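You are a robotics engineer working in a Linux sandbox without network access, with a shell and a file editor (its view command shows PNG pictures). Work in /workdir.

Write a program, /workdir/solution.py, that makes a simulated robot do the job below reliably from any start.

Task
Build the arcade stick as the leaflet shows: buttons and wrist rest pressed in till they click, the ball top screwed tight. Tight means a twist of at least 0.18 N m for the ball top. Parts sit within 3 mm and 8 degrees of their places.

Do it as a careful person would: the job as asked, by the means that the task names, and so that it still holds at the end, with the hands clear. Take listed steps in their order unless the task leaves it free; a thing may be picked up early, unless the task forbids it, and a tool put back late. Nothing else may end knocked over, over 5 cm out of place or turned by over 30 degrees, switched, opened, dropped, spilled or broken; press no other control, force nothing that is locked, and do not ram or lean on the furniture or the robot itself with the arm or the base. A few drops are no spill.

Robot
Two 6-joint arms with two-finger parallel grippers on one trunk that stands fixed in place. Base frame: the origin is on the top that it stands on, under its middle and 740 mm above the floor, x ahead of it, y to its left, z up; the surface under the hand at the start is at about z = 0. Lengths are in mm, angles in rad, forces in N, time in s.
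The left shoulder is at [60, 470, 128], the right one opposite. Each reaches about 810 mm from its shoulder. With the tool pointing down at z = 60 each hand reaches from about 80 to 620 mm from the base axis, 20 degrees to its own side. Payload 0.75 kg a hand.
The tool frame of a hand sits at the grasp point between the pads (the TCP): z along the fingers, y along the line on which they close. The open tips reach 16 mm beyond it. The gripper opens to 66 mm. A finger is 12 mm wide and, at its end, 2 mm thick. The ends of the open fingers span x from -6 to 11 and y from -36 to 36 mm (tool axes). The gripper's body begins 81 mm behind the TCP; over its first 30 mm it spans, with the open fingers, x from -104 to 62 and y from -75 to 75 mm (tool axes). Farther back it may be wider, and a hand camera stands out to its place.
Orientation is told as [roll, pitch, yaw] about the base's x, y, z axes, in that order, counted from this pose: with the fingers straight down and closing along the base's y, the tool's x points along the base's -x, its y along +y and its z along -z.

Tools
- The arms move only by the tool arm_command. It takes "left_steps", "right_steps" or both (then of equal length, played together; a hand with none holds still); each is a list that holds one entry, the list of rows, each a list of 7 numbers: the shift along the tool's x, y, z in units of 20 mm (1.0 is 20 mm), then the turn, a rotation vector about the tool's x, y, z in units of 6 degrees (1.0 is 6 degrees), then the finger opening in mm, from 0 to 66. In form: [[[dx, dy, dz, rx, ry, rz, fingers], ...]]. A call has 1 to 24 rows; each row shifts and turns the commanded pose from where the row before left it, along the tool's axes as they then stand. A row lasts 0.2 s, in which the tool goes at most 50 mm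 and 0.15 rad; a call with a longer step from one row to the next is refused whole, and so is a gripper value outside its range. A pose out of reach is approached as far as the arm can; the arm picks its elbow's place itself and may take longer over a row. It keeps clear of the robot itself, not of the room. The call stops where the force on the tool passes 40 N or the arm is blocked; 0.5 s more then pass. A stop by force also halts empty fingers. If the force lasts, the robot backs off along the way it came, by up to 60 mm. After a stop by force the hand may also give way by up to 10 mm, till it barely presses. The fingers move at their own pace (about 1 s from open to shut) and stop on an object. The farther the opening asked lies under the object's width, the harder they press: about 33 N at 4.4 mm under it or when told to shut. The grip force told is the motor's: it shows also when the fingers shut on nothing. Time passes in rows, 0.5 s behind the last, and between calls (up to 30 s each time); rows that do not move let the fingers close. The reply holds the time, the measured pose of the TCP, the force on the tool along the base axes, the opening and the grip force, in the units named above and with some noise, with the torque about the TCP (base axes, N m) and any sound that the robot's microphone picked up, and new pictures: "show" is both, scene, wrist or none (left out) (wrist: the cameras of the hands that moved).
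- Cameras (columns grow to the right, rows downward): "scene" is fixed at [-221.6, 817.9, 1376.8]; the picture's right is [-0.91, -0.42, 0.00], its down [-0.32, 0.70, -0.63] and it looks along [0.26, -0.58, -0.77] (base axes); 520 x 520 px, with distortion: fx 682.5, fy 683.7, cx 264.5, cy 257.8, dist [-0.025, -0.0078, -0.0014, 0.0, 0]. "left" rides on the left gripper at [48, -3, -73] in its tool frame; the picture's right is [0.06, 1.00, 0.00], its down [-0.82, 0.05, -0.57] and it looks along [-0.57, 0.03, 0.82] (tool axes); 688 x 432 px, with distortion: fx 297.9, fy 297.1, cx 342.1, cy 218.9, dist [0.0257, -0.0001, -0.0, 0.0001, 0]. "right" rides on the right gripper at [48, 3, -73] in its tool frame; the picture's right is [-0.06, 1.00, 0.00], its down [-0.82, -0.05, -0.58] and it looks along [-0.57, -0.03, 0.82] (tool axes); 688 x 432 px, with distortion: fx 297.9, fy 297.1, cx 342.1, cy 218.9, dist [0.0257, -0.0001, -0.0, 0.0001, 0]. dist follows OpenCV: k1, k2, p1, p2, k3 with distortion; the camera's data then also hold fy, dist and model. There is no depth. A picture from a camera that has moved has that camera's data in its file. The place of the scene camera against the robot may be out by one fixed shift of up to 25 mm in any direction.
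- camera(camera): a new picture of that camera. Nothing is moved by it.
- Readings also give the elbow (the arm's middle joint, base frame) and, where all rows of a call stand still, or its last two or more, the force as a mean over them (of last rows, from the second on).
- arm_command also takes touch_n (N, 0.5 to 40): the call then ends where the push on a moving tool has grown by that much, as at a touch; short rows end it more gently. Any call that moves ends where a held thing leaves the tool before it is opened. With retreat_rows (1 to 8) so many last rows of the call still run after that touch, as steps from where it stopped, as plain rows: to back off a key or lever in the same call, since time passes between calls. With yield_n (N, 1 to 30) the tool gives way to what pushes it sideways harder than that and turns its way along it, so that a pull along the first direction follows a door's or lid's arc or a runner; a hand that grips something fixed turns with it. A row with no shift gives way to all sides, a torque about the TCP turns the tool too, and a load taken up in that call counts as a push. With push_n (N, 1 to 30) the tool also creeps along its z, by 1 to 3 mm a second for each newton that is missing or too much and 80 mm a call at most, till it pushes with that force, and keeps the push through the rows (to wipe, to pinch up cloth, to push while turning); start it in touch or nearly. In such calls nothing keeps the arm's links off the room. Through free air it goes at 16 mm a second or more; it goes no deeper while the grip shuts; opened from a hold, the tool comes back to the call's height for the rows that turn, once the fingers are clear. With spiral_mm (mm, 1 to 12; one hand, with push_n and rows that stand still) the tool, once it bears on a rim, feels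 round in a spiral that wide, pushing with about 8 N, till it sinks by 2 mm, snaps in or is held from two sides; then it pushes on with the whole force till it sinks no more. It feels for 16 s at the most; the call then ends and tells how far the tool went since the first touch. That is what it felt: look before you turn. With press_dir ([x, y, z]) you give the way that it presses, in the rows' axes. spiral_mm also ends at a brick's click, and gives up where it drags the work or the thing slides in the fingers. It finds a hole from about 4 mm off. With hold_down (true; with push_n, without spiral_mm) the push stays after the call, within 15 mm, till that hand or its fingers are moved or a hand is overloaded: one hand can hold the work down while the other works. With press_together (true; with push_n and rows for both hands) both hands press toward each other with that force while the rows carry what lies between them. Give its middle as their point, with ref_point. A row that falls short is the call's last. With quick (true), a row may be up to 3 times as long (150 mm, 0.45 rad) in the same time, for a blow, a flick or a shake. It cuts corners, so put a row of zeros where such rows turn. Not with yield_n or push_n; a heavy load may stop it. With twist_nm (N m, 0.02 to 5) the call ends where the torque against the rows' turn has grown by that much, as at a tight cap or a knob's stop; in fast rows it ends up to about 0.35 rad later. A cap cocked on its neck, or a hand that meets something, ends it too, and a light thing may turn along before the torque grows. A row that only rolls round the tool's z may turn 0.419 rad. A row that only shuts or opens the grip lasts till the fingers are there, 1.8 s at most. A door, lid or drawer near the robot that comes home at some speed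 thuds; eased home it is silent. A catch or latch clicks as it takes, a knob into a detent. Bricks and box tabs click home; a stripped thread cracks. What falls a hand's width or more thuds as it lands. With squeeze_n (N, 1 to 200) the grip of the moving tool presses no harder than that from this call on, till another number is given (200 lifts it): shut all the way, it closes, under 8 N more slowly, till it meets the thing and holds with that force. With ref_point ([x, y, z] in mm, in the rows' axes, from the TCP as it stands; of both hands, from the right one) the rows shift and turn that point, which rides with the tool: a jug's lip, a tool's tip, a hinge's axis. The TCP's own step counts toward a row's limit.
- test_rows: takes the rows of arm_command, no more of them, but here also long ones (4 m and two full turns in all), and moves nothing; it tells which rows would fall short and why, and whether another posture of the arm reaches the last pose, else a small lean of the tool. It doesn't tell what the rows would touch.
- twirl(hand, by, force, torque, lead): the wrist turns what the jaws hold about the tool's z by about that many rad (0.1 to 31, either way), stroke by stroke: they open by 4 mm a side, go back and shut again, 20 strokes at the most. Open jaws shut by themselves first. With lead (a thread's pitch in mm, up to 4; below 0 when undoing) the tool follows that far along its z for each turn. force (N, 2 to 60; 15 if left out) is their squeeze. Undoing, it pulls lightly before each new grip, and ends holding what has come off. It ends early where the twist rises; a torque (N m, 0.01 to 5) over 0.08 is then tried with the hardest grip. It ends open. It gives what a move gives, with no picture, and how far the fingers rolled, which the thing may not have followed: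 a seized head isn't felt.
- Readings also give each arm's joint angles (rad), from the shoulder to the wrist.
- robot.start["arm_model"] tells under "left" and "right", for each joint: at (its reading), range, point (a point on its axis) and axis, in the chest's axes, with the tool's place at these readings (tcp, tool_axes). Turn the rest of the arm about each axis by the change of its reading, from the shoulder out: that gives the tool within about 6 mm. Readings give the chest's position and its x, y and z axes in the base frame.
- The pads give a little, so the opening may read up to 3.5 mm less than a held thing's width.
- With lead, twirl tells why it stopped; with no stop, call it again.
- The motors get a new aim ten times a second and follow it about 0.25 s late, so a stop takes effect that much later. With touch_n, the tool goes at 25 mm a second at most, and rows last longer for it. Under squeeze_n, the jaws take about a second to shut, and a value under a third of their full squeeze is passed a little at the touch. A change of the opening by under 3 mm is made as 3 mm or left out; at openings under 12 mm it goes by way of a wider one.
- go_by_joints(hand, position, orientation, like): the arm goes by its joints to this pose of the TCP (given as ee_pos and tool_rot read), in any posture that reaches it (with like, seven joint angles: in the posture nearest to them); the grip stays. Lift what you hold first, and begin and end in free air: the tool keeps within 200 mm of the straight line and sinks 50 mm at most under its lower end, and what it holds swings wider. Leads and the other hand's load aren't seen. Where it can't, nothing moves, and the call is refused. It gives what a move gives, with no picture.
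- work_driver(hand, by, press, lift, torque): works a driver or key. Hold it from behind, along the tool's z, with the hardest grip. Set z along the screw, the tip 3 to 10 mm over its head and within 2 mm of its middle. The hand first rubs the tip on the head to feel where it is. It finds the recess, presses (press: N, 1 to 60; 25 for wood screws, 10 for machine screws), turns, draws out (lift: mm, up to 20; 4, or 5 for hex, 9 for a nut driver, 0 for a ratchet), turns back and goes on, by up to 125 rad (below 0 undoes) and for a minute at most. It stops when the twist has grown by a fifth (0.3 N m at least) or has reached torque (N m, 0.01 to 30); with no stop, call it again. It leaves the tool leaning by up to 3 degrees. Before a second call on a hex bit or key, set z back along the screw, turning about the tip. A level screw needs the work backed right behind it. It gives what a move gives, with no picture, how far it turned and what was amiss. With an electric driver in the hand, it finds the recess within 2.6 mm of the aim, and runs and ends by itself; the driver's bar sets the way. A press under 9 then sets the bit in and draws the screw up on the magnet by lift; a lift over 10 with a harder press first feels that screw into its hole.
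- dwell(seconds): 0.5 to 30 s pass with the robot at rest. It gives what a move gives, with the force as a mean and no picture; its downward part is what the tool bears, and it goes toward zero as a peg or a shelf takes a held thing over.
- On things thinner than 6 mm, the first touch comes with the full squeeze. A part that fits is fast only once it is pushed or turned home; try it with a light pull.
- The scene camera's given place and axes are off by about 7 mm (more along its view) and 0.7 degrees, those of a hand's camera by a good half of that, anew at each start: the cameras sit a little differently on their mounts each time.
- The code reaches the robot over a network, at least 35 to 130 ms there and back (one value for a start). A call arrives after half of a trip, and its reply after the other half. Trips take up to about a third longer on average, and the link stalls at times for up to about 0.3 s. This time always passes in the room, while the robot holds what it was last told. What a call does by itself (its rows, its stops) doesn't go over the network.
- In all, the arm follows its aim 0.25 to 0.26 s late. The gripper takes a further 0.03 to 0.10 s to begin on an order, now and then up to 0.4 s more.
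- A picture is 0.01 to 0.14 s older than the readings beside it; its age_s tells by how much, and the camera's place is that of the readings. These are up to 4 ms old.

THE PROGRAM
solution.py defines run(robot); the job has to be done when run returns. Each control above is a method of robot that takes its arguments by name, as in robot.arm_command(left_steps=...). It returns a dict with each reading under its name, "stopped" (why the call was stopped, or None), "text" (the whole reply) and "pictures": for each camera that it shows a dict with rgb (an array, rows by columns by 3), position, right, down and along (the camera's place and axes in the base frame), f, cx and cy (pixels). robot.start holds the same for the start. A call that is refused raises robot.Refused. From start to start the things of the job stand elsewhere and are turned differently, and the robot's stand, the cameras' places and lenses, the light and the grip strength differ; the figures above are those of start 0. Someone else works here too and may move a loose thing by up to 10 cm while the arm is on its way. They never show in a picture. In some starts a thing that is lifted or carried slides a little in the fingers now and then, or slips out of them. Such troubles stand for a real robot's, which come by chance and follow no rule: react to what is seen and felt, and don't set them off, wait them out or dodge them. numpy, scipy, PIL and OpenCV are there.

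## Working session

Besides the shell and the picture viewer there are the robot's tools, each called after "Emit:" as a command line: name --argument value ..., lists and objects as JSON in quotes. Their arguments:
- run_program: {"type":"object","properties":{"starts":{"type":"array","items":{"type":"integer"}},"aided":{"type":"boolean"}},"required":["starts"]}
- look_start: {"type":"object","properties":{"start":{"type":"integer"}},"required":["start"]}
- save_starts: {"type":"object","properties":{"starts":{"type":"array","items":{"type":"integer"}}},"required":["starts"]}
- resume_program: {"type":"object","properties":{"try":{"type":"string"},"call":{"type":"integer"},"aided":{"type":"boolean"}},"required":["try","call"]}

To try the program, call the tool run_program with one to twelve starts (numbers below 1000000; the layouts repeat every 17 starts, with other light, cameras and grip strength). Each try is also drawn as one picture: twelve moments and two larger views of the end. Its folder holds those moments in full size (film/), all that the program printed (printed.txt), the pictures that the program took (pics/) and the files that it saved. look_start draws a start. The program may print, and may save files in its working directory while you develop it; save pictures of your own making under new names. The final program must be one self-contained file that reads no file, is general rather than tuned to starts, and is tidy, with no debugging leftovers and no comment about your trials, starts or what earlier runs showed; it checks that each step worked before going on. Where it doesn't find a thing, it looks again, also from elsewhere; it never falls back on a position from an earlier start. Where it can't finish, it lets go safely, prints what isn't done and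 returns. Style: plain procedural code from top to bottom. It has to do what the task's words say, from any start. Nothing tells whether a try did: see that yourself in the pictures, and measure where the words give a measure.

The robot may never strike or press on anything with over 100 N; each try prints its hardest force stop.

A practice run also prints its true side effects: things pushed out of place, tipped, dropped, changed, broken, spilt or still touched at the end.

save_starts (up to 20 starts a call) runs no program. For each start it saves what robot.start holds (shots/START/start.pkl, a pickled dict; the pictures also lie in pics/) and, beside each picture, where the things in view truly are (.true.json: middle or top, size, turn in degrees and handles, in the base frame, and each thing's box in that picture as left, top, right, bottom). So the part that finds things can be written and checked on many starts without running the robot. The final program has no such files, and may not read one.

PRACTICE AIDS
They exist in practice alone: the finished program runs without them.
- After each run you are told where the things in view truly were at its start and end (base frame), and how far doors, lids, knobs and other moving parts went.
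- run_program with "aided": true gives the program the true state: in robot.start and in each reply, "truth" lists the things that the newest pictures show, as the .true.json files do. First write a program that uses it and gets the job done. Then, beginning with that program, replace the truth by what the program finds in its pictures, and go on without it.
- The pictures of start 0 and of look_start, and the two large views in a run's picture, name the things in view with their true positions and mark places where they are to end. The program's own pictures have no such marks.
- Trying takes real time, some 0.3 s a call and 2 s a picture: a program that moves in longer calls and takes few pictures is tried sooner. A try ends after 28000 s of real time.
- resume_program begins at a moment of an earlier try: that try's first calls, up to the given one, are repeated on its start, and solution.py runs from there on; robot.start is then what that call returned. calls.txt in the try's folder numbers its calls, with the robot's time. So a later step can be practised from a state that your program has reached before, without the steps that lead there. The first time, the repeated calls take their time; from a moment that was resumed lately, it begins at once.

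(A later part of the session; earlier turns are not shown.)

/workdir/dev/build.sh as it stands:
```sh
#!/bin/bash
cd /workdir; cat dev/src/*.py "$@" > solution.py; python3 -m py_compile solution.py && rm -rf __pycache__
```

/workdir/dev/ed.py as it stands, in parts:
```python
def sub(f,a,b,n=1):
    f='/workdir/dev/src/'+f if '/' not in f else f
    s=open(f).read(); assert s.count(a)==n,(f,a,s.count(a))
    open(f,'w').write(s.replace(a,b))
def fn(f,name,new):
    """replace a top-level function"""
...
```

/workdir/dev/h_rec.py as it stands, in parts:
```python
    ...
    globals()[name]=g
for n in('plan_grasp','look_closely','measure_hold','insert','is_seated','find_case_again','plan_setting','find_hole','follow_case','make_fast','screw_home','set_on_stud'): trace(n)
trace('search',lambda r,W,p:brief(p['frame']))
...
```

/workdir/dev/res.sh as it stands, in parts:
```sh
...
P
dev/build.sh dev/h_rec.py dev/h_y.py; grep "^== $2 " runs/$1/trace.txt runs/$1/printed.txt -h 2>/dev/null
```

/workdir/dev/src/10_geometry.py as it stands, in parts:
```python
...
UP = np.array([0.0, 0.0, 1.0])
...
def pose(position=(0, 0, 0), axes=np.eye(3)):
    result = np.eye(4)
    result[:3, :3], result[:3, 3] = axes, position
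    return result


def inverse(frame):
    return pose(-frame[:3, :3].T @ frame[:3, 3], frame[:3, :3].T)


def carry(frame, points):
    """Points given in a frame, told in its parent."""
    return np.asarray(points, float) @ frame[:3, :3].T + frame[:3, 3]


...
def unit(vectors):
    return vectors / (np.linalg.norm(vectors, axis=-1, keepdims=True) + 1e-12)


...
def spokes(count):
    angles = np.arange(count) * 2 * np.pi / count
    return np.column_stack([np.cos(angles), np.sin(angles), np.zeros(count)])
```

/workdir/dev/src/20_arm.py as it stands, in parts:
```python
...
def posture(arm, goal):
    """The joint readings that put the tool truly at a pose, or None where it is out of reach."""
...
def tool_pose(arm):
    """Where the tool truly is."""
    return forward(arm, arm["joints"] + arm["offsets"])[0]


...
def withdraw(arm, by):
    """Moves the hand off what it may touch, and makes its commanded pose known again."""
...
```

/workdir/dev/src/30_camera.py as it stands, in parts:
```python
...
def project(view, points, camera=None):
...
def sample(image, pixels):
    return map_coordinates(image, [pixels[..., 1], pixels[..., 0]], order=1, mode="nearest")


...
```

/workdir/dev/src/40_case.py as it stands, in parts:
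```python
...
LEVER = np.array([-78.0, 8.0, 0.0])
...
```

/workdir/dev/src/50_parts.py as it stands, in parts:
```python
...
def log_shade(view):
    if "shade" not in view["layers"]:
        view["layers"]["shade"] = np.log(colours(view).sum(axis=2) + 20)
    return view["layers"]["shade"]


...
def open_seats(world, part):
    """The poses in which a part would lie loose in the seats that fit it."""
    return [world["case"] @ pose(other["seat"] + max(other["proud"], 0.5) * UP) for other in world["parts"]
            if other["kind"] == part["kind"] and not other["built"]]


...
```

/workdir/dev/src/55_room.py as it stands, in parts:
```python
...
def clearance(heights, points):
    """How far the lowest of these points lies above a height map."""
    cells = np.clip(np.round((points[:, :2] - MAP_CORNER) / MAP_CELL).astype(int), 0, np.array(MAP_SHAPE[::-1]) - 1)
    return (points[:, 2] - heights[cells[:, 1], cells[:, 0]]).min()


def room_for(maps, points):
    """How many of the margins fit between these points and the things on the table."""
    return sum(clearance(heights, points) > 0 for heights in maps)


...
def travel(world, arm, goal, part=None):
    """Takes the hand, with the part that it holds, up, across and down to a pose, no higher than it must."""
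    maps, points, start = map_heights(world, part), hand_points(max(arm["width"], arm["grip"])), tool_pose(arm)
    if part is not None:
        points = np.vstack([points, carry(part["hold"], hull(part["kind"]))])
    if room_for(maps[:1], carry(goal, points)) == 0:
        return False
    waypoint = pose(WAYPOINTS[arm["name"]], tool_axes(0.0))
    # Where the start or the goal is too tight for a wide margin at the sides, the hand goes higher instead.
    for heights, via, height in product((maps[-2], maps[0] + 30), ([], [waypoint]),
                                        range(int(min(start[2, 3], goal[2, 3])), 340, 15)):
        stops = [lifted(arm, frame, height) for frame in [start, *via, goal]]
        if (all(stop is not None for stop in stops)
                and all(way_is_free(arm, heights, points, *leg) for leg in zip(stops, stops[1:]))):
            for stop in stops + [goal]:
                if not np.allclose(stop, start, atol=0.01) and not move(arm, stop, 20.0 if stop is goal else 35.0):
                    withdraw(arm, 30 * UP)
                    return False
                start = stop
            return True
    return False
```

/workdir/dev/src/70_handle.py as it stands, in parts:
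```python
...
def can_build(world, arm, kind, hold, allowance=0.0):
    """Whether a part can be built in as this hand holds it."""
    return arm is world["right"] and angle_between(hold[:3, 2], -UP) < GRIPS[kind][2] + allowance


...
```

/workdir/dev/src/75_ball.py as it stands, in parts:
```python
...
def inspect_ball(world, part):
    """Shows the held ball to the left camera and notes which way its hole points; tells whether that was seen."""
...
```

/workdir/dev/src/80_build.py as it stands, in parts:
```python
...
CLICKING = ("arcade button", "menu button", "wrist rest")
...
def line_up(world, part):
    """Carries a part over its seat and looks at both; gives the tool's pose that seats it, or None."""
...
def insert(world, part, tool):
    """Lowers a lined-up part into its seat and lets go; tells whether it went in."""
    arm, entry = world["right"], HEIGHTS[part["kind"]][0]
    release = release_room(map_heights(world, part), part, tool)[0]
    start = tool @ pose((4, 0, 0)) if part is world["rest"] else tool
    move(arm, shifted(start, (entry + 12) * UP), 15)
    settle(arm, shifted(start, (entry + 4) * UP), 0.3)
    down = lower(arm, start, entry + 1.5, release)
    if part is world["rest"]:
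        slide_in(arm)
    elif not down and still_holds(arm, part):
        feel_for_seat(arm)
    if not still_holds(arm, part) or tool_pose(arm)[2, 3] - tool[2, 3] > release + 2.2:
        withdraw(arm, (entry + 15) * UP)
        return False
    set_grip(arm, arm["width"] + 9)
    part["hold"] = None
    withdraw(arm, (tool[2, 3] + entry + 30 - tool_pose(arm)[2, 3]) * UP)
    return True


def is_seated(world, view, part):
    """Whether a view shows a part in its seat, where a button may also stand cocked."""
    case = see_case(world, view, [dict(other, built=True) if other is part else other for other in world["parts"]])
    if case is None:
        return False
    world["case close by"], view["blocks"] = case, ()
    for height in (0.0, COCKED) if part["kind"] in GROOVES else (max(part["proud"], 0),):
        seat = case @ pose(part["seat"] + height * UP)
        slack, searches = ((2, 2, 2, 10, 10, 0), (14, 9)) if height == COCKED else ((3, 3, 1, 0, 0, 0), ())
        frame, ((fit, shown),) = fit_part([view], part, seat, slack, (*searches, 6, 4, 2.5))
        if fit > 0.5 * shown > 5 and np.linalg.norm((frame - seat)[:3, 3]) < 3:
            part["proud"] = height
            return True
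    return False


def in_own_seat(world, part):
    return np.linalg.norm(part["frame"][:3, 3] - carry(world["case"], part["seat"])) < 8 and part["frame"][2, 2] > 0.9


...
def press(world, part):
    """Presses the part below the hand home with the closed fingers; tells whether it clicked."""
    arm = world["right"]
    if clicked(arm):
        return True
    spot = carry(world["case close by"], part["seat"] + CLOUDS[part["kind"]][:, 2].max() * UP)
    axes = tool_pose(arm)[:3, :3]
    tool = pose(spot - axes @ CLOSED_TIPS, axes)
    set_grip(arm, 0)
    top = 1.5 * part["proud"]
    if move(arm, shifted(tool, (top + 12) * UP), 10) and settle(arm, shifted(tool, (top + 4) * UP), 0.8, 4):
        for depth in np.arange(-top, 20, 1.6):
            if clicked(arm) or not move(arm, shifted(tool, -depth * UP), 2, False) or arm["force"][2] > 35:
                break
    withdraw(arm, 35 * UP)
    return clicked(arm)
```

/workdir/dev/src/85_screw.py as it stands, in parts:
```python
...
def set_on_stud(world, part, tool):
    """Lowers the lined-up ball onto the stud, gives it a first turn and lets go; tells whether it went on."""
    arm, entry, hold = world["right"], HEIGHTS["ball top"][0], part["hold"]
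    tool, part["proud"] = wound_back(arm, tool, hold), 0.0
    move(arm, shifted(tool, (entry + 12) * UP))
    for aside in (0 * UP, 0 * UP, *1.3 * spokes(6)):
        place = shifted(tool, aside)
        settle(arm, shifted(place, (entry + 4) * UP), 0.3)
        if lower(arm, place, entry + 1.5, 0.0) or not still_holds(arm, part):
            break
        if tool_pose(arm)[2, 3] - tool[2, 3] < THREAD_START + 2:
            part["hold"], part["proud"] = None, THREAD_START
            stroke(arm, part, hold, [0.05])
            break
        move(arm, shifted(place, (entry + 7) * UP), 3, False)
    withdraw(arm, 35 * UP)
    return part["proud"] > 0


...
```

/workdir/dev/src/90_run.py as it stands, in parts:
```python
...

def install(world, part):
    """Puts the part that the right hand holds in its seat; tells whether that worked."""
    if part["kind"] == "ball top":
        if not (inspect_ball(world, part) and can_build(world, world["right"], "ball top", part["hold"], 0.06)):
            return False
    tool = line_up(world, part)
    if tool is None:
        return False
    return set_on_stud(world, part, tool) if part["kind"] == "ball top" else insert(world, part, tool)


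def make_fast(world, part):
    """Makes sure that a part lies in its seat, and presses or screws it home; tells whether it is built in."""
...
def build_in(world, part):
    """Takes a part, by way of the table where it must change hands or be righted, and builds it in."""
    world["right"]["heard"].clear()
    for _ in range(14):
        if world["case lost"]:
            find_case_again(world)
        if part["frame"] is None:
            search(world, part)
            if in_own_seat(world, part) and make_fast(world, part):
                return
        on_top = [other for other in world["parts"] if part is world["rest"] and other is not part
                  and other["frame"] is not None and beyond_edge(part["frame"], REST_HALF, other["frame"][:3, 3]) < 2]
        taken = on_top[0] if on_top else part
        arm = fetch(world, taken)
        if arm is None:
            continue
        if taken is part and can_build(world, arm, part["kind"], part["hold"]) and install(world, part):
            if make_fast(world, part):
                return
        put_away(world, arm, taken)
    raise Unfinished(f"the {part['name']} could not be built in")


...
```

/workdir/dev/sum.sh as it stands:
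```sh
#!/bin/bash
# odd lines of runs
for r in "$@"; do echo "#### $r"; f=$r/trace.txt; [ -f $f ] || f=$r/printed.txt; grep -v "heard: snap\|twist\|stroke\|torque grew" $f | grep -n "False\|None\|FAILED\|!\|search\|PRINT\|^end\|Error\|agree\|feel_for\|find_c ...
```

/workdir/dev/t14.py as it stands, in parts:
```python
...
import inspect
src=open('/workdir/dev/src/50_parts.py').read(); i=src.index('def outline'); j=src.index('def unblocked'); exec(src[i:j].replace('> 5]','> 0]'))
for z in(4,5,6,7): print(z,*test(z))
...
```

```bash
cd /workdir; python3 - <<'E'
exec(open('dev/ed.py').read())
sub('80_build.py','''def is_seated(world, view, part):''','''def wears_sleeve(view, case):
    """Whether the lever is black farther out than its bare shaft reaches."""
    lever, shade = case @ pose(LEVER), log_shade(view)
    side = np.cross(UP, unit(carry(inverse(lever), view["camera"][:3, 3]) * (1, 1, 0)))
    rings = [[out * sense * side + height * UP for out in (5.3, 5.8) for height in (20, 22, 24)] for sense in (1, -1)]
    *flanks, top = (np.median(sample(shade, project(view, carry(lever, ring)))) for ring in (*rings, 19 * spokes(24)))
    return min(flanks) < top - 0.33


def is_seated(world, view, part):''')
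sub('80_build.py','''    world["case close by"], view["blocks"] = case, ()
''','''    world["case close by"], view["blocks"] = case, ()
    if part["kind"] == "sleeve":
        return wears_sleeve(view, case)
''')
sub('50_parts.py','''            if other["kind"] == part["kind"] and not other["built"]]''','''            if other["kind"] == part["kind"] != "sleeve" and not other["built"]]''')
sub('50_parts.py','''"""The poses in which a part would lie loose in the seats that fit it."""''','''"""The poses in which a part would lie loose in the seats that fit it; the sleeve looks too much like the shaft."""''')
fn('90_run.py','install','''
def install(world, part):
    """Puts the part that the right hand holds in its seat; tells whether it left the hand there."""
    arm, is_ball = world["right"], part["kind"] == "ball top"
    if is_ball and not (inspect_ball(world, part) and can_build(world, arm, "ball top", part["hold"], 0.06)):
        return False
    tool = line_up(world, part)
    if tool is not None:
        (set_on_stud if is_ball else insert)(world, part, tool)
    return part["hold"] is None and np.hypot(*(tool_pose(arm)[:3, 3] - carry(world["case"], part["seat"]))[:2]) < 30
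''')
sub('90_run.py','''            if in_own_seat(world, part) and make_fast(world, part):
                return
''','''            if in_own_seat(world, part) and make_fast(world, part):
                return
            if in_own_seat(world, part) and part["kind"] not in CLICKING:
                part["frame"] = None
                continue
''')
sub('80_build.py','''    """Lowers a lined-up part into its seat and lets go; tells whether it went in."""''','''    """Lowers a lined-up part into its seat and, if it goes in, lets go."""''')
sub('80_build.py','''        withdraw(arm, (entry + 15) * UP)
        return False
''','''        withdraw(arm, (entry + 15) * UP)
        return
''')
sub('80_build.py','''    withdraw(arm, (tool[2, 3] + entry + 30 - tool_pose(arm)[2, 3]) * UP)
    return True
''','''    withdraw(arm, (tool[2, 3] + entry + 30 - tool_pose(arm)[2, 3]) * UP)
''')
sub('85_screw.py','''"""Lowers the lined-up ball onto the stud, gives it a first turn and lets go; tells whether it went on."""''','''"""Lowers the lined-up ball onto the stud and, if it goes on, gives it a first turn and lets go."""''')
sub('85_screw.py','''    withdraw(arm, 35 * UP)
    return part["proud"] > 0
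''','''    withdraw(arm, 35 * UP)
''')
sub('55_room.py','''    if room_for(maps[:1], carry(goal, points)) == 0:''','''    if posture(arm, goal) is None or clearance(maps[0], carry(goal, points)) <= 0:''')
sub('dev/h_rec.py',"'measure_hold','insert','is_seated'","'measure_hold','install','is_seated'")
sub('dev/h_rec.py',",'screw_home','set_on_stud')",",'screw_home')")
E
dev/build.sh
```

```text
(no output)
```

Emit:
run_program --starts '[123,112]'

```text
start 123: the program ran to its end; ended at 846 s after 558 calls; force stops 0; side effects: none; picture: runs/035_start123/film.png
truly, at the start (base frame, mm): arcade stick case middle [317.0, -266.0, 44.0], turned -92.0 degrees; lever sleeve middle [196.0, -401.0, 13.0], turned 48.0 degrees; dust disc middle [388.0, -479.0, 28.0], turned -72.0 degrees; arcade button middle [333.0, 55.0, 12.0], turned -52.0 degrees; arcade button middle [341.0, -94.0, 12.0], turned -123.0 degrees; arcade button middle [452.0, 60.0, 12.0], turned 76.0 degrees; arcade button middle [450.0, -37.0, 12.0], turned -78.0 degrees; arcade button middle [204.0, 5.0, 12.0], turned -142.0 degrees; arcade button middle [138.0, -319.0, 12.0], turned 33.0 degrees; menu button middle [21.0, -84.0, 12.0], turned 65.0 degrees; menu button middle [264.0, -10.0, 12.0], turned 109.0 degrees; wrist rest middle [471.0, -201.0, 8.0], turned -93.0 degrees; ball top middle [163.0, -250.0, 16.0], turned -135.0 degrees; open computer frame middle [320.0, 495.0, 17.0], turned -90.0 degrees; peg holder middle [388.0, -479.0, 17.0], turned -72.0 degrees; leaflet middle [639.0, 495.0, 133.0], turned -90.0 degrees
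truly, at the end (base frame, mm): arcade stick case middle [315.0, -266.0, 44.0], turned -91.0 degrees; lever sleeve middle [324.0, -189.0, 63.0], turned 61.0 degrees; dust disc middle [324.0, -189.0, 51.0], turned -21.0 degrees; arcade button middle [330.0, -286.0, 46.0], turned -92.0 degrees; arcade button middle [344.0, -321.0, 46.0], turned -125.0 degrees; arcade button middle [343.0, -358.0, 46.0], turned 78.0 degrees; arcade button middle [292.0, -280.0, 46.0], turned -108.0 degrees; arcade button middle [306.0, -315.0, 46.0], turned -122.0 degrees; arcade button middle [305.0, -352.0, 46.0], turned 47.0 degrees; menu button middle [382.0, -222.0, 46.0], turned 24.0 degrees; menu button middle [382.0, -259.0, 46.0], turned -155.0 degrees; wrist rest middle [249.0, -265.0, 54.0], turned -91.0 degrees; ball top middle [324.0, -188.0, 93.0], turned 5.0 degrees; memory bar middle [285.0, 305.0, 31.0], turned -90.0 degrees; peg holder middle [388.0, -480.0, 17.0], turned -72.0 degrees; memory bar middle [285.0, 265.0, 31.0], turned -90.0 degrees
The arcade stick is built.

start 112: the program ran to its end; ended at 969 s after 610 calls; force stops 0; side effects: none; picture: runs/035_start112/film.png
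truly, at the start (base frame, mm): arcade stick case middle [233.0, -146.0, 44.0], turned 6.0 degrees; lever sleeve middle [245.0, -308.0, 13.0], turned -74.0 degrees; dust disc middle [293.0, -384.0, 28.0], turned -90.0 degrees; arcade button middle [359.0, 54.0, 12.0], turned 6.0 degrees; arcade button middle [93.0, 71.0, 12.0], turned -75.0 degrees; arcade button middle [419.0, 131.0, 12.0], turned 67.0 degrees; arcade button middle [459.0, -24.0, 12.0], turned -54.0 degrees; arcade button middle [191.0, 94.0, 12.0], turned -69.0 degrees; arcade button middle [341.0, 137.0, 12.0], turned -103.0 degrees; menu button middle [278.0, 60.0, 12.0], turned 104.0 degrees; menu button middle [488.0, 179.0, 12.0], turned -97.0 degrees; wrist rest middle [455.0, -173.0, 8.0], turned -91.0 degrees; ball top middle [482.0, -288.0, 16.0], turned -18.0 degrees; solid state drive middle [325.0, 232.0, 54.0], turned -90.0 degrees; solid state drive middle [325.0, 275.0, 54.0], turned -90.0 degrees; peg holder middle [293.0, -384.0, 17.0], turned -90.0 degrees
truly, at the end (base frame, mm): arcade stick case middle [231.0, -148.0, 44.0], turned 7.0 degrees; lever sleeve middle [153.0, -150.0, 63.0], turned -74.0 degrees; dust disc middle [152.0, -149.0, 51.0], turned -61.0 degrees; arcade button middle [249.0, -130.0, 46.0], turned 48.0 degrees; arcade button middle [317.0, -146.0, 46.0], turned 109.0 degrees; arcade button middle [318.0, -107.0, 46.0], turned 170.0 degrees; arcade button middle [248.0, -168.0, 46.0], turned -41.0 degrees; arcade button middle [281.0, -150.0, 46.0], turned 5.0 degrees; arcade button middle [281.0, -112.0, 46.0], turned 19.0 degrees; menu button middle [178.0, -87.0, 46.0], turned 35.0 degrees; menu button middle [215.0, -83.0, 46.0], turned 153.0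 degrees; wrist rest middle [239.0, -214.0, 54.0], turned 7.0 degrees; ball top middle [153.0, -150.0, 93.0], turned 92.0 degrees; memory bar middle [285.0, 405.0, 31.0], turned -90.0 degrees; memory bar middle [285.0, 365.0, 31.0], turned -90.0 degrees; thumb nut middle [277.0, 318.0, 29.0], turned -90.0 degrees
The arcade stick is built.
```

```bash
cd /workdir; cp solution.py dev/plain_035.py; dev/build.sh dev/h_rec.py; df -h /workdir | tail -1; du -sh runs
```

```text
/dev/vda        252G  4.5G   77G   6% /
2.9G	runs
```

Emit:
run_program --starts '[121,122,124,126,127,130,131,132,133,134,135,120]' --aided true

```text
start 121: the program ran to its end; ended at 1094 s after 555 calls; force stops 0; side effects: none; picture: runs/036_start121/film.png
truly, at the start (base frame, mm): arcade stick case middle [324.0, -161.0, 44.0], turned -91.0 degrees; lever sleeve middle [193.0, -248.0, 13.0], turned 47.0 degrees; dust disc middle [324.0, -351.0, 28.0], turned -91.0 degrees; arcade button middle [222.0, 73.0, 12.0], turned -41.0 degrees; arcade button middle [148.0, -303.0, 12.0], turned 96.0 degrees; arcade button middle [81.0, -49.0, 12.0], turned -127.0 degrees; arcade button middle [135.0, -150.0, 12.0], turned -141.0 degrees; arcade button middle [150.0, 45.0, 12.0], turned -85.0 degrees; arcade button middle [458.0, -5.0, 12.0], turned 169.0 degrees; menu button middle [300.0, 119.0, 12.0], turned 104.0 degrees; menu button middle [379.0, 67.0, 12.0], turned -59.0 degrees; wrist rest middle [473.0, -162.0, 8.0], turned -95.0 degrees; ball top middle [439.0, -202.0, 17.0], turned -34.0 degrees; solid state drive middle [325.0, 232.0, 54.0], turned -90.0 degrees; solid state drive middle [325.0, 275.0, 54.0], turned -90.0 degrees; peg holder middle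 [324.0, -351.0, 17.0], turned -91.0 degrees
truly, at the end (base frame, mm): arcade stick case middle [324.0, -162.0, 44.0], turned -91.0 degrees; lever sleeve middle [333.0, -84.0, 67.0], turned 51.0 degrees; dust disc middle [335.0, -86.0, 81.0], turned -127.0 degrees; arcade button middle [339.0, -182.0, 46.0], turned -28.0 degrees; arcade button middle [352.0, -216.0, 46.0], turned 109.0 degrees; arcade button middle [352.0, -253.0, 46.0], turned -39.0 degrees; arcade button middle [301.0, -175.0, 46.0], turned 162.0 degrees; arcade button middle [315.0, -211.0, 46.0], turned -114.0 degrees; arcade button middle [314.0, -248.0, 46.0], turned -176.0 degrees; menu button middle [391.0, -118.0, 46.0], turned 93.0 degrees; menu button middle [391.0, -155.0, 46.0], turned -80.0 degrees; wrist rest middle [258.0, -160.0, 54.0], turned -91.0 degrees; ball top middle [432.0, -201.0, 17.0], turned -94.0 degrees; solid state drive middle [325.0, 275.0, 54.0], turned -90.0 degrees; peg holder middle [323.0, -351.0, 17.0], turned -91.0 degrees; solid state drive middle [325.0, 232.0, 54.0], turned -90.0 degrees
The dust disc slipped out of the fingers.
Stopped: the dust disc was not found. Not built in: dust disc, ball top.

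start 122: the simulator could not run this start; take another

start 124: the simulator could not run this start; take another

start 126: the simulator could not run this start; take another

start 127: the program ran to its end; ended at 1163 s after 645 calls; force stops 0; side effects: none; picture: runs/036_start127/film.png
truly, at the start (base frame, mm): arcade stick case middle [283.0, -155.0, 44.0], turned 5.0 degrees; lever sleeve middle [431.0, -198.0, 6.0], turned -84.0 degrees; dust disc middle [308.0, -327.0, 28.0], turned -81.0 degrees; arcade button middle [103.0, -26.0, 12.0], turned -15.0 degrees; arcade button middle [565.0, 109.0, 12.0], turned -149.0 degrees; arcade button middle [207.0, 48.0, 12.0], turned -103.0 degrees; arcade button middle [140.0, 42.0, 12.0], turned -113.0 degrees; arcade button middle [118.0, 154.0, 12.0], turned -46.0 degrees; arcade button middle [290.0, 47.0, 12.0], turned -84.0 degrees; menu button middle [330.0, 106.0, 12.0], turned -51.0 degrees; menu button middle [446.0, 35.0, 12.0], turned 71.0 degrees; wrist rest middle [457.0, -150.0, 8.0], turned -87.0 degrees; ball top middle [385.0, -401.0, 16.0], turned 93.0 degrees; twin-fan graphics card middle [446.0, 318.0, 62.0], turned -90.0 degrees; memory bar middle [285.0, 405.0, 31.0], turned -90.0 degrees; peg holder middle [308.0, -327.0, 17.0], turned -81.0 degrees
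truly, at the end (base frame, mm): arcade stick case middle [284.0, -155.0, 44.0], turned 5.0 degrees; lever sleeve middle [424.0, -424.0, 6.0], turned 92.0 degrees; dust disc middle [308.0, -327.0, 28.0], turned -81.0 degrees; arcade button middle [302.0, -138.0, 46.0], turned 80.0 degrees; arcade button middle [370.0, -156.0, 46.0], turned -100.0 degrees; arcade button middle [372.0, -118.0, 46.0], turned 35.0 degrees; arcade button middle [299.0, -176.0, 46.0], turned -63.0 degrees; arcade button middle [333.0, -159.0, 46.0], turned 25.0 degrees; arcade button middle [335.0, -121.0, 46.0], turned 50.0 degrees; menu button middle [233.0, -92.0, 46.0], turned -67.0 degrees; menu button middle [270.0, -89.0, 46.0], turned 77.0 degrees; wrist rest middle [289.0, -221.0, 54.0], turned 5.0 degrees; ball top middle [377.0, -401.0, 17.0], turned 90.0 degrees; memory bar middle [285.0, 405.0, 31.0], turned -90.0 degrees; memory bar middle [285.0, 365.0, 31.0], turned -90.0 degrees; thumb nut middle [277.0, 318.0, 29.0], turned -90.0 degrees
Stopped: the sleeve could not be built in. Not built in: sleeve, dust disc, ball top.

start 130: the simulator could not run this start; take another

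start 131: the simulator could not run this start; take another

start 132: the program ran to its end; ended at 1177 s after 603 calls; force stops 0; side effects: none; picture: runs/036_start132/film.png
truly, at the start (base frame, mm): arcade stick case middle [320.0, -164.0, 44.0], turned -91.0 degrees; lever sleeve middle [140.0, -302.0, 13.0], turned -141.0 degrees; dust disc middle [361.0, -377.0, 28.0], turned -108.0 degrees; arcade button middle [469.0, 75.0, 12.0], turned 67.0 degrees; arcade button middle [342.0, 66.0, 12.0], turned -96.0 degrees; arcade button middle [170.0, -136.0, 12.0], turned -159.0 degrees; arcade button middle [456.0, 5.0, 12.0], turned 75.0 degrees; arcade button middle [199.0, 26.0, 12.0], turned -104.0 degrees; arcade button middle [282.0, 16.0, 12.0], turned -17.0 degrees; menu button middle [99.0, 135.0, 12.0], turned 68.0 degrees; menu button middle [518.0, 164.0, 12.0], turned 127.0 degrees; wrist rest middle [457.0, -146.0, 8.0], turned -92.0 degrees; ball top middle [172.0, -244.0, 16.0], turned -23.0 degrees; solid state drive middle [325.0, 232.0, 54.0], turned -90.0 degrees; solid state drive middle [325.0, 275.0, 54.0], turned -90.0 degrees; processor middle [240.0, 255.0, 28.0], turned -90.0 degrees
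truly, at the end (base frame, mm): arcade stick case middle [320.0, -164.0, 44.0], turned -91.0 degrees; lever sleeve middle [328.0, -87.0, 63.0], turned -139.0 degrees; dust disc middle [328.0, -87.0, 51.0], turned -76.0 degrees; arcade button middle [311.0, -213.0, 46.0], turned 9.0 degrees; arcade button middle [310.0, -250.0, 46.0], turned -109.0 degrees; arcade button middle [297.0, -178.0, 46.0], turned 174.0 degrees; arcade button middle [348.0, -256.0, 46.0], turned 107.0 degrees; arcade button middle [335.0, -185.0, 46.0], turned -134.0 degrees; arcade button middle [349.0, -219.0, 46.0], turned -13.0 degrees; menu button middle [387.0, -120.0, 46.0], turned 10.0 degrees; menu button middle [387.0, -157.0, 46.0], turned -145.0 degrees; wrist rest middle [254.0, -164.0, 54.0], turned -91.0 degrees; ball top middle [329.0, -87.0, 93.0], turned 145.0 degrees; memory bar middle [285.0, 405.0, 31.0], turned -90.0 degrees; thumb nut middle [277.0, 318.0, 29.0], turned -90.0 degrees; solid state drive middle [325.0, 275.0, 54.0], turned -90.0 degrees
The arcade stick is built.

start 133: the program ran to its end; ended at 1132 s after 586 calls; force stops 0; side effects: none; picture: runs/036_start133/film.png
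truly, at the start (base frame, mm): arcade stick case middle [308.0, -219.0, 44.0], turned -92.0 degrees; lever sleeve middle [222.0, -422.0, 13.0], turned -138.0 degrees; dust disc middle [329.0, -412.0, 28.0], turned -93.0 degrees; arcade button middle [273.0, 18.0, 12.0], turned 128.0 degrees; arcade button middle [552.0, 24.0, 12.0], turned -162.0 degrees; arcade button middle [238.0, 80.0, 12.0], turned -148.0 degrees; arcade button middle [119.0, -210.0, 12.0], turned -128.0 degrees; arcade button middle [357.0, -32.0, 12.0], turned 20.0 degrees; arcade button middle [442.0, -95.0, 12.0], turned 147.0 degrees; menu button middle [84.0, -156.0, 12.0], turned 83.0 degrees; menu button middle [310.0, 96.0, 12.0], turned -102.0 degrees; wrist rest middle [467.0, -244.0, 8.0], turned 104.0 degrees; ball top middle [242.0, -489.0, 16.0], turned 15.0 degrees; peg holder middle [329.0, -412.0, 17.0], turned -93.0 degrees; memory bar middle [285.0, 355.0, 31.0], turned -90.0 degrees; open computer frame middle [320.0, 545.0, 17.0], turned -90.0 degrees
truly, at the end (base frame, mm): arcade stick case middle [307.0, -220.0, 44.0], turned -92.0 degrees; lever sleeve middle [318.0, -142.0, 63.0], turned -110.0 degrees; dust disc middle [318.0, -142.0, 51.0], turned -94.0 degrees; arcade button middle [298.0, -268.0, 46.0], turned 128.0 degrees; arcade button middle [297.0, -305.0, 46.0], turned -115.0 degrees; arcade button middle [335.0, -311.0, 46.0], turned -148.0 degrees; arcade button middle [285.0, -233.0, 46.0], turned 142.0 degrees; arcade button middle [323.0, -240.0, 46.0], turned -2.0 degrees; arcade button middle [336.0, -274.0, 46.0], turned -150.0 degrees; menu button middle [375.0, -176.0, 46.0], turned 52.0 degrees; menu button middle [374.0, -213.0, 46.0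], turned -44.0 degrees; wrist rest middle [241.0, -218.0, 54.0], turned 89.0 degrees; ball top middle [317.0, -142.0, 93.0], turned 162.0 degrees; memory bar middle [285.0, 355.0, 31.0], turned -90.0 degrees; peg holder middle [327.0, -412.0, 17.0], turned -94.0 degrees; memory bar middle [285.0, 315.0, 31.0], turned -90.0 degrees
The arcade stick is built.

start 134: the simulator could not run this start; take another

start 135: the program ran to its end; ended at 1344 s after 694 calls; force stops 1, the hardest at 42 N; side effects: none; picture: runs/036_start135/film.png
truly, at the start (base frame, mm): arcade stick case middle [290.0, -158.0, 44.0], turned -98.0 degrees; lever sleeve middle [154.0, -142.0, 13.0], turned -138.0 degrees; dust disc middle [386.0, -357.0, 28.0], turned -85.0 degrees; arcade button middle [471.0, 142.0, 12.0], turned 27.0 degrees; arcade button middle [134.0, -51.0, 12.0], turned -72.0 degrees; arcade button middle [445.0, 3.0, 12.0], turned -107.0 degrees; arcade button middle [344.0, 119.0, 12.0], turned 172.0 degrees; arcade button middle [111.0, 104.0, 12.0], turned -119.0 degrees; arcade button middle [183.0, 155.0, 12.0], turned -65.0 degrees; menu button middle [245.0, 101.0, 12.0], turned 110.0 degrees; menu button middle [148.0, 16.0, 12.0], turned 127.0 degrees; wrist rest middle [483.0, -201.0, 8.0], turned -91.0 degrees; ball top middle [162.0, -338.0, 16.0], turned -154.0 degrees; solid state drive middle [325.0, 232.0, 54.0], turned -90.0 degrees; solid state drive middle [325.0, 275.0, 54.0], turned -90.0 degrees; processor middle [240.0, 255.0, 28.0], turned -90.0 degrees
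truly, at the end (base frame, mm): arcade stick case middle [287.0, -160.0, 44.0], turned -98.0 degrees; lever sleeve middle [304.0, -84.0, 63.0], turned -91.0 degrees; dust disc middle [304.0, -84.0, 51.0], turned -22.0 degrees; arcade button middle [300.0, -182.0, 46.0], turned 103.0 degrees; arcade button middle [309.0, -217.0, 46.0], turned -72.0 degrees; arcade button middle [263.0, -171.0, 46.0], turned -148.0 degrees; arcade button middle [304.0, -254.0, 46.0], turned -26.0 degrees; arcade button middle [272.0, -207.0, 46.0], turned -72.0 degrees; arcade button middle [267.0, -244.0, 46.0], turned 66.0 degrees; menu button middle [354.0, -161.0, 46.0], turned 137.0 degrees; wrist rest middle [221.0, -151.0, 54.0], turned -98.0 degrees; ball top middle [305.0, -84.0, 93.0], turned 5.0 degrees; solid state drive middle [325.0, 275.0, 54.0], turned -90.0 degrees; thumb nut middle [230.0, 318.0, 29.0], turned -90.0 degrees; twin-fan graphics card middle [446.0, 318.0, 62.0], turned -90.0 degrees; solid state drive middle [325.0, 232.0, 54.0], turned -90.0 degrees
The arcade stick is built.

start 120: the program ran to its end; ended at 1263 s after 654 calls; force stops 0; side effects: none; picture: runs/036_start120/film.png
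truly, at the start (base frame, mm): arcade stick case middle [267.0, -155.0, 44.0], turned -89.0 degrees; lever sleeve middle [319.0, -327.0, 13.0], turned 133.0 degrees; dust disc middle [294.0, -390.0, 28.0], turned -62.0 degrees; arcade button middle [128.0, 25.0, 12.0], turned 14.0 degrees; arcade button middle [416.0, 53.0, 12.0], turned -150.0 degrees; arcade button middle [369.0, 115.0, 12.0], turned 174.0 degrees; arcade button middle [203.0, 22.0, 12.0], turned 77.0 degrees; arcade button middle [307.0, 172.0, 12.0], turned 129.0 degrees; arcade button middle [272.0, 44.0, 12.0], turned 30.0 degrees; menu button middle [148.0, 138.0, 12.0], turned -100.0 degrees; menu button middle [470.0, 142.0, 12.0], turned -42.0 degrees; wrist rest middle [439.0, -151.0, 8.0], turned -103.0 degrees; ball top middle [449.0, -297.0, 16.0], turned -145.0 degrees; peg holder middle [294.0, -390.0, 17.0], turned -62.0 degrees; solid state drive middle [325.0, 232.0, 54.0], turned -90.0 degrees; leaflet middle [595.0, -176.0, 133.0], turned -91.0 degrees
truly, at the end (base frame, mm): arcade stick case middle [266.0, -157.0, 44.0], turned -88.0 degrees; lever sleeve middle [272.0, -79.0, 63.0], turned 61.0 degrees; dust disc middle [271.0, -79.0, 51.0], turned -15.0 degrees; arcade button middle [282.0, -176.0, 46.0], turned 58.0 degrees; arcade button middle [260.0, -243.0, 46.0], turned -93.0 degrees; arcade button middle [298.0, -247.0, 46.0], turned -142.0 degrees; arcade button middle [244.0, -171.0, 46.0], turned 140.0 degrees; arcade button middle [259.0, -206.0, 46.0], turned 163.0 degrees; arcade button middle [297.0, -210.0, 46.0], turned 46.0 degrees; menu button middle [331.0, -110.0, 46.0], turned -130.0 degrees; menu button middle [332.0, -147.0, 46.0], turned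 125.0 degrees; wrist rest middle [200.0, -158.0, 54.0], turned -88.0 degrees; ball top middle [271.0, -78.0, 93.0], turned -44.0 degrees; memory bar middle [285.0, 405.0, 31.0], turned -90.0 degrees; peg holder middle [292.0, -391.0, 17.0], turned -62.0 degrees; thumb nut middle [277.0, 318.0, 29.0], turned -90.0 degrees
The arcade stick is built.
```

```bash
cd /workdir; ls -d runs/036*; ls runs/036_start122 2>/dev/null; free -m; grep -n "== 9" -A45 runs/036_start121/trace.txt | cut -c1-200
```

```text
runs/036_start120
runs/036_start121
runs/036_start122
runs/036_start124
runs/036_start126
runs/036_start127
runs/036_start130
runs/036_start131
runs/036_start132
runs/036_start133
runs/036_start134
runs/036_start135
pics
printed.txt
solution.py
state0.pkl
state1.pkl
state2.pkl
state3.pkl
state4.pkl
state5.pkl
trace.txt
               total        used        free      shared  buff/cache   available
Mem:            3984         363        3061          13         789        3621
Swap:              0           0           0
126:== 9 sleeve call 363 t687 [ 192.  -249.5   13.6]z[0.0, 0.0, 1.0]
127- 363/v45 plan_grasp right [ 0.  0. 15.] 32.98
128- 365/v46 look_closely [ 192.8 -249.6   13. ]z[0.0, 0.0, 1.0]
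129- 371/v46 pick True w12.0 [ 2.6  0.  15.6]z[-0.0, 0.0, -1.0]
130- 374/v47 measure_hold [ 3.  -0.  15.6]z[-0.01, 0.0, -1.0]
131- 374/v47 see_case [ 0.2  0.3 -0.8] [ 0.3  0.1 -0.1]
132- 391/v47 lower True [ 0.2 -0.1  2.7  0.1  0.1 -0. ] F[2.5 3.4 1.4]
133- 393/v47 install True
134- 395/v48 see_case [ 0.4  0.  -0.2] [ 0.   0.2 -0.1]
135- 395/v48 is_seated True
136- 395/v48 make_fast True
137-== 10 dust disc call 395 t735 [ 322.4 -354.4   28.4]z[0.0, 0.0, 1.0]
138- 395/v48 plan_grasp right [ 0.  0. 60.] 58.00
139- 397/v49 look_closely [ 322.4 -354.    28. ]z[0.0, 0.0, 1.0]
140- 402/v49 pick True w35.5 [ 2.6  0.  10.8]z[0.0, 0.0, -1.0]
141- 406/v50 measure_hold [ 2.7  0.2 10.9]z[0.0, 0.0, -1.0]
142- 406/v50 see_case [ 0.4  0.7 -0.2] [0.3 0.2 0. ]
143- 423/v50 lower False [ 0.5  0.1 21.7  0.  -0.2 -0.1] F[1.3 2.1 9. ]
144-   ! 424 arm_command stopped in row 2 (right hand): the held thing left the tool; the commanded pose is now the measured one
145- 424/v50 feel_for_seat [336.7 -88.4  78.7] F[1.2 1.4 7.2] w22.3 the right tool went since the first touch: [-0.8, -3.5, -5.2] stopped in row 2 (right hand): the held thing left the tool; the comma
146-   ! 425 arm_command stopped in row 8 (right hand): the held thing left the tool; the commanded pose is now the measured one
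147- 426/v50 install False
148-PRINT The dust disc slipped out of the fingers.
149- 430/v52 follow_case True
150- 452/v62 follow_case True
151- 471/v70 follow_case False
152- 493/v80 follow_case True
153- 510/v87 follow_case False
154- 530/v96 follow_case True
155- 549/v104 follow_case True
156-PRINT Stopped: the dust disc was not found. Not built in: dust disc, ball top.
157-end 555 1094.3 2483
```

```bash
cd /workdir; grep -n "== 9" -A100 runs/036_start127/trace.txt | cut -c1-140 | head -90
```

```text
138:== 9 sleeve call 387 t729 None
139- 407/v61 follow_case True
140- 407/v61 search [ 436.7 -206.9    6.6]z[0.99, 0.15, 0.0]
141- 407/v61 plan_grasp right [   0.  -17. -172.] 33.00
142- 410/v62 look_closely [ 438.3 -205.5    6.2]z[1.0, 0.06, 0.0]
143- 415/v62 pick True w12.0 [-2.9  0.  13.4]z[0.95, -0.0, -0.3]
144- 416/v63 measure_hold None
145- 416/v63 plan_setting [ 419.2 -432.    18.7]z[0.3, 0.0, -0.95]
146- 423/v63 lower True [-0.9  0.5 -0.8 -0.   0.4  0.4] F[0.3 0.6 3.7]
147- 426/v63 plan_grasp right [  0. -26.   1.] 33.00
148- 428/v64 look_closely [ 426.  -435.8    5.9]z[-1.0, 0.0, 0.01]
149- 436/v64 pick True w11.8 [-3.   0.  14.7]z[0.9, 0.01, -0.44]
150- 437/v65 measure_hold [-3.  -0.1 14.9]z[0.9, 0.01, -0.44]
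151- 437/v65 plan_setting [ 416.7 -431.9   18.9]z[0.44, 0.0, -0.9]
152- 441/v65 lower True [-0.6 -0.1 -0.4  0.   0.3 -0.1] F[-0.7 -0.3  1.1]
153- 444/v65 plan_grasp right [  0. -26.  -1.] 33.00
154- 446/v66 look_closely [ 425.2 -433.     5.7]z[-1.0, 0.01, 0.0]
155- 453/v66 pick True w11.8 [-2.3  0.  14.8]z[0.9, 0.01, -0.44]
156- 454/v67 measure_hold [-2.5 -0.1 14.9]z[0.9, 0.01, -0.44]
157- 454/v67 plan_setting [ 417.2 -431.9   19.1]z[0.44, 0.0, -0.9]
158- 458/v67 lower True [-0.3  0.1 -0.3 -0.1 -0.   0.1] F[0.6 0.5 2.8]
159- 461/v67 plan_grasp right [  0. -26.  -0.] 33.00
160- 463/v68 look_closely [ 425.5 -432.     5.7]z[-1.0, 0.0, -0.0]
161- 468/v68 pick True w11.8 [-1.2  0.  14.4]z[0.9, -0.01, -0.44]
162- 469/v69 measure_hold [-1.7 -0.  14.6]z[0.9, -0.01, -0.44]
163- 469/v69 plan_setting [ 418.  -432.    19.1]z[0.44, 0.0, -0.9]
164- 473/v69 lower True [-0.4  0.5 -0.8  0.   0.   0.1] F[0.2 0.4 1.7]
165- 476/v69 plan_grasp right [ -0. -26.   1.] 33.00
166- 478/v70 look_closely [ 425.  -431.7    5.6]z[-1.0, -0.02, 0.0]
167- 485/v70 pick True w11.8 [-2.4  0.  14.8]z[0.9, -0.01, -0.43]
168- 486/v71 measure_hold [-2.9 -0.1 15. ]z[0.9, -0.01, -0.43]
169- 486/v71 plan_setting [ 416.9 -431.9   19. ]z[0.43, 0.0, -0.9]
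170- 490/v71 lower True [-0.3  0.4 -0.1 -0.1  0.   0.5] F[-1.  -0.3  3.1]
171- 493/v71 plan_grasp right [  0. -26.   1.] 33.00
172- 495/v72 look_closely [ 425.4 -431.5    5.7]z[-1.0, -0.01, 0.0]
173- 501/v72 pick True w11.8 [-1.9  0.  14.7]z[0.9, -0.0, -0.43]
174- 502/v73 measure_hold [-2.3 -0.1 14.8]z[0.9, -0.0, -0.43]
175- 502/v73 plan_setting [ 417.5 -431.9   19.2]z[0.43, 0.0, -0.9]
176- 506/v73 lower True [-0.5 -0.1 -0.7  0.   0.2 -0. ] F[1.7 0.9 0.2]
177- 509/v73 plan_grasp right [  0. -26.   0.] 33.00
178- 511/v74 look_closely [ 424.9 -432.1    5.6]z[-1.0, -0.01, 0.0]
179- 516/v74 pick True w11.8 [-1.6  0.  14.7]z[0.9, 0.0, -0.44]
180- 517/v75 measure_hold [-2.4 -0.1 14.8]z[0.9, 0.0, -0.44]
181- 517/v75 plan_setting [ 417.3 -431.9   19. ]z[0.44, 0.0, -0.9]
182- 521/v75 lower True [ 0.5 -0.5 -0.  -0.1  0.  -0.1] F[ 1.4 -0.6  1.9]
183- 524/v75 plan_grasp right [  0. -26.  -0.] 33.00
184- 526/v76 look_closely [ 426.  -431.9    5.6]z[-1.0, -0.0, 0.0]
185- 533/v76 pick True w11.8 [-2.4  0.  15. ]z[0.9, 0.01, -0.44]
186- 534/v77 measure_hold [-2.9 -0.  15.1]z[0.9, 0.01, -0.44]
187- 534/v77 plan_setting [ 416.7 -432.    19.1]z[0.44, 0.0, -0.9]
188- 538/v77 lower True [-0.1  0.2  0.4  0.  -0.   0.3] F[ 0.8 -0.5  1.8]
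189- 541/v77 plan_grasp right [ -0. -26.  -0.] 33.00
190- 543/v78 look_closely [ 425.3 -432.1    5.8]z[-1.0, -0.01, -0.0]
191- 549/v78 pick True w11.8 [-1.1  0.  14.5]z[0.9, -0.0, -0.44]
192- 550/v79 measure_hold [-1.5 -0.  14.6]z[0.9, -0.0, -0.44]
193- 550/v79 plan_setting [ 418.3 -432.    19.2]z[0.44, 0.0, -0.9]
194- 554/v79 lower True [-0.4  0.6  0.2  0.2  0.   0.1] F[-0.2 -0.3  2.8]
195- 557/v79 plan_grasp right [  0. -26.   0.] 33.00
196- 559/v80 look_closely [ 425.4 -431.6    5.6]z[-1.0, -0.01, 0.0]
197- 564/v80 pick True w11.8 [-1.4  0.  14.9]z[0.9, 0.0, -0.44]
198- 565/v81 measure_hold [-1.8  0.  14.9]z[0.9, 0.0, -0.44]
199- 565/v81 plan_setting [ 417.8 -432.    19.4]z[0.44, 0.0, -0.9]
200- 569/v81 lower True [-0.7  0.3  0.4  0.  -0.   0.2] F[-0.2  0.2  2.3]
201- 572/v81 plan_grasp right [  0. -26.   0.] 33.00
202- 574/v82 look_closely [ 424.6 -431.6    5.6]z[-1.0, -0.01, -0.0]
203- 579/v82 pick True w11.8 [-1.9  0.  14.8]z[0.9, -0.0, -0.44]
204- 580/v83 measure_hold [-2.5 -0.1 14.9]z[0.9, -0.0, -0.44]
205- 580/v83 plan_setting [ 417.2 -431.9   19.1]z[0.44, 0.0, -0.9]
206- 584/v83 lower True [ 0.1 -0.5 -0.3 -0.1  0.   0.2] F[-0.4 -0.3  1.5]
207- 587/v83 plan_grasp right [  0. -26.   0.] 33.00
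208- 589/v84 look_closely [ 425.8 -432.1    5.7]z[-1.0, -0.0, 0.0]
209- 596/v84 pick True w11.8 [-3.3  0.  15.5]z[0.9, -0.0, -0.44]
210- 597/v85 measure_hold [-3.9 -0.2 15.7]z[0.9, -0.0, -0.44]
211- 597/v85 plan_setting [ 415.6 -431.8   19.2]z[0.44, 0.0, -0.9]
212- 601/v85 lower True [ 0.4  0.1 -0.3  0.  -0.   0.1] F[0.7 0.3 0.9]
213- 604/v85 plan_grasp right [ -0. -26.   0.] 33.00
214- 606/v86 look_closely [ 424.  -432.3    5.5]z[-1.0, 0.0, -0.0]
215- 611/v86 pick True w11.8 [ 0.1  0.  15.2]z[0.9, 0.01, -0.44]
216- 612/v87 measure_hold [-0.7 -0.1 15.3]z[0.89, 0.01, -0.45]
217- 612/v87 plan_setting [ 418.6 -431.9   20.1]z[0.45, 0.0, -0.89]
218- 616/v87 lower True [-0.   0.   0.5  0.1  0.2  0. ] F[0.4 0.1 1.3]
219- 619/v87 plan_grasp right [  0. -26.  -0.] 33.00
220- 621/v88 look_closely [ 425.7 -432.3    5.7]z[-1.0, -0.0, 0.0]
221- 630/v88 pick True w11.8 [-3.6  0.  15.8]z[0.9, 0.0, -0.44]
222- 631/v89 measure_hold [-4.2  0.1 15.8]z[0.9, 0.0, -0.44]
223- 631/v89 plan_setting [ 415.3 -432.1   19.2]z[0.44, 0.0, -0.9]
224- 635/v89 lower True [ 0.8  0.1 -0.2 -0.1 -0.2  0.3] F[1.1 0.7 1.2]
225-PRINT Stopped: the sleeve could not be built in. Not built in: sleeve, dust disc, ball top.
226-end 645 1163.3 2569
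```

```bash
cd /workdir; dmesg 2>/dev/null | grep -i "killed\|oom" | tail -3; N=14 dev/sum.sh runs/036_start{122,124,126,130,131,134,132,133,135,120}
```

```text
#### runs/036_start122
7: 61/v18 lower False [ 0.3  0.4 16.   0.2 -0.3  0.1] F[-1.2 -1.   6.8]
8:   ! 62 arm_command stopped in row 2 (right hand): it sank and bears again, or is held from two sides; the commanded pose is now the measured one
9: 62/v18 feel_for_seat [380.6 -97.9  66.2] F[2.4 0.9 8.6] w25.4 the right tool went since the first touch: [3.3, 3.8, -7.2] stopped in row 2 (right hand): it sank and be
21: 101/v21 lower False [ 0.7  0.  13.9  0.2 -0.  -0.3] F[-1.4 -0.9  5.8]
22:   ! 102 arm_command stopped in row 2 (right hand): it sank and bears again, or is held from two sides; the commanded pose is now the measured one
23: 102/v21 feel_for_seat [ 374.4 -138.1   67.9] F[ 0.9 -0.6  8.9] w25.4 the right tool went since the first touch: [-3.3, 3.8, -6.1] stopped in row 2 (right hand): it sa
#### runs/036_start124
#### runs/036_start126
#### runs/036_start130
19: 102/v21 lower False [ 0.2  1.3 14.1  0.2 -0.2 -0.2] F[-1.3 -1.9  8.9]
20:   ! 103 arm_command stopped in row 2 (right hand): it sank and bears again, or is held from two sides; the commanded pose is now the measured one
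21: 103/v21 feel_for_seat [ 381.3 -141.5   68.8] F[-1.1 -1.4  8.6] w25.7 the right tool went since the first touch: [-1.8, 2.3, -8.0] stopped in row 2 (right hand): it sa
29: 122/v24 look_closely None
30: 122/v24 pick False w65.3 None
32: 128/v26 search [256.9  86.5  12. ]z[0.0, 0.0, 1.0]
110: 364/v46 lower False [ 0.4  0.2  2.1  0.1 -0.1  0.1] F[0.4 0.5 9.7]
123: 406/v49 lower False [ 0.5  0.4 24.4 -0.  -0.1  0. ] F[0.8 0.7 6.5]
124:   ! 407 arm_command stopped in row 2 (right hand): it sank and bears again, or is held from two sides; the commanded pose is now the measured one
125: 407/v49 feel_for_seat [323.  -66.6  77.5] F[-1.3 -1.4  5.6] w11.9 the right tool went since the first touch: [0.2, 0.0, -24.6] stopped in row 2 (right hand): it sank
#### runs/036_start131
111: 345/v46 look_closely None
112: 345/v46 pick False w65.5 None
114: 349/v48 search [355.7 -93.4   8. ]z[0.0, 0.0, 1.0]
117: 362/v49 pick False w37.7 None
119: 362/v49 travel FAILED right [354.1 -98.1  66.3]z[0.04, 0.14, -0.99]
120: 362/v49 travel FAILED right [ 346.3 -126.8   61.8]z[0.04, 0.14, -0.99]
121: 362/v49 look_closely None
122: 362/v49 pick False w37.7 None
124: 368/v51 search [355.6 -92.3   8. ]z[0.0, 0.0, 1.0]
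126: 368/v51 travel FAILED right [ 352.7 -103.4   65.4]z[0.04, 0.14, -0.99]
128: 375/v52 pick False w37.7 None
#### runs/036_start134
#### runs/036_start132
21: 98/v23 look_closely None
22: 98/v23 pick False w66.0 None
24: 103/v25 search [100.6  -2.1  11.4]z[0.0, 0.0, 1.0]
78: 274/v39 lower False [-0.4  0.1 11.6 -0.1 -0.2 -0. ] F[ 0.1 -1.   4.6]
79:   ! 275 arm_command stopped in row 2 (right hand): it sank and bears again, or is held from two sides; the commanded pose is now the measured one
80: 275/v39 feel_for_seat [ 299.6 -173.8   66.1] F[-1.6 -1.8  8.5] w31.5 the right tool went since the first touch: [-0.1, -0.4, -10.0] stopped in row 2 (right hand): it 
131: 425/v51 travel FAILED right [ 129.  -324.7   79.2]z[-0.07, -0.13, -0.99]
132: 425/v51 travel FAILED right [ 138.9 -307.6   76.2]z[-0.07, -0.13, -0.99]
166: 521/v63 lower False [-0.2 -0.2  5.8  0.2 -0.1 -0.1] F[ 0.3  0.1 11.4]
172:PRINT The arcade stick is built.
173:end 603 1177.1 2540
#### runs/036_start133
3: 45/v18 look_closely None
4: 45/v18 pick False w66.0 None
6: 51/v20 search [ 148.6 -171.2   11.3]z[0.0, 0.0, 1.0]
24: 105/v25 lower False [ 0.   0.1 14.2  0.2  0.1 -0. ] F[-1.5 -1.   7.9]
25:   ! 106 arm_command stopped in row 2 (right hand): it sank and bears again, or is held from two sides; the commanded pose is now the measured one
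26: 106/v25 feel_for_seat [ 372.7 -217.1   69.1] F[-1.9 -1.2  8.4] w25.6 the right tool went since the first touch: [-1.5, 3.1, -10.1] stopped in row 2 (right hand): it s
158: 502/v61 lower False [-0.7 -0.1  5.1  0.1 -0.  -0.1] F[-4.4 -5.5 14.8]
164:PRINT The arcade stick is built.
165:end 586 1131.9 2519
#### runs/036_start135
61: 230/v32 lower False [ 0.5  2.1 13.5  0.4 -0.1 -0.3] F[-0.7 -0.2  8.8]
62:   ! 231 arm_command stopped in row 2 (right hand): it sank and bears again, or is held from two sides; the commanded pose is now the measured one
63: 231/v32 feel_for_seat [ 315.7 -244.9   70.9] F[1.  1.9 9.3] w31.7 the right tool went since the first touch: [1.4, 3.6, -5.1] stopped in row 2 (right hand): it sank a
67:   ! 250 arm_command stopped in row 2 (right hand): the force on the tool passed its limit at 42 N (the readings are from after the stop); the commanded pose is now th
68: 252/v33 press False
70: 254/v34 is_seated False
72: 256/v35 is_seated False
74: 258/v36 is_seated False
75: 258/v36 make_fast False
77: 262/v38 search [ 316.7 -245.2   54.2]z[0.0, 0.0, 1.0]
79: 266/v40 look_closely None
80: 266/v40 pick False w65.9 None
82: 270/v42 search [ 316.8 -244.8   54. ]z[0.0, 0.0, 1.0]
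86: 282/v44 measure_hold None
#### runs/036_start120
57: 216/v32 look_closely None
58: 216/v32 pick False w65.9 None
60: 221/v34 search [433.1 166.6  12.2]z[0.0, 0.0, 1.0]
126: 415/v52 lower False [ 0.6  1.7  7.   0.3 -0.  -0.2] F[-1.5  1.   9.3]
128: 418/v52 install False
131: 424/v53 lower False [ 0.5  0.3  2.1 -0.1  0.   0.2] F[-0.6  0.9  7.2]
137: 449/v55 lower False [ 0.3  0.2  3.1  0.1  0.1 -0. ] F[-0.5 -0.3 11.7]
179: 565/v68 lower False [-0.2 -0.   5.3  0.  -0.1  0. ] F[-1.3 -2.7 12.9]
185:PRINT The arcade stick is built.
186:end 654 1262.5 2588
```

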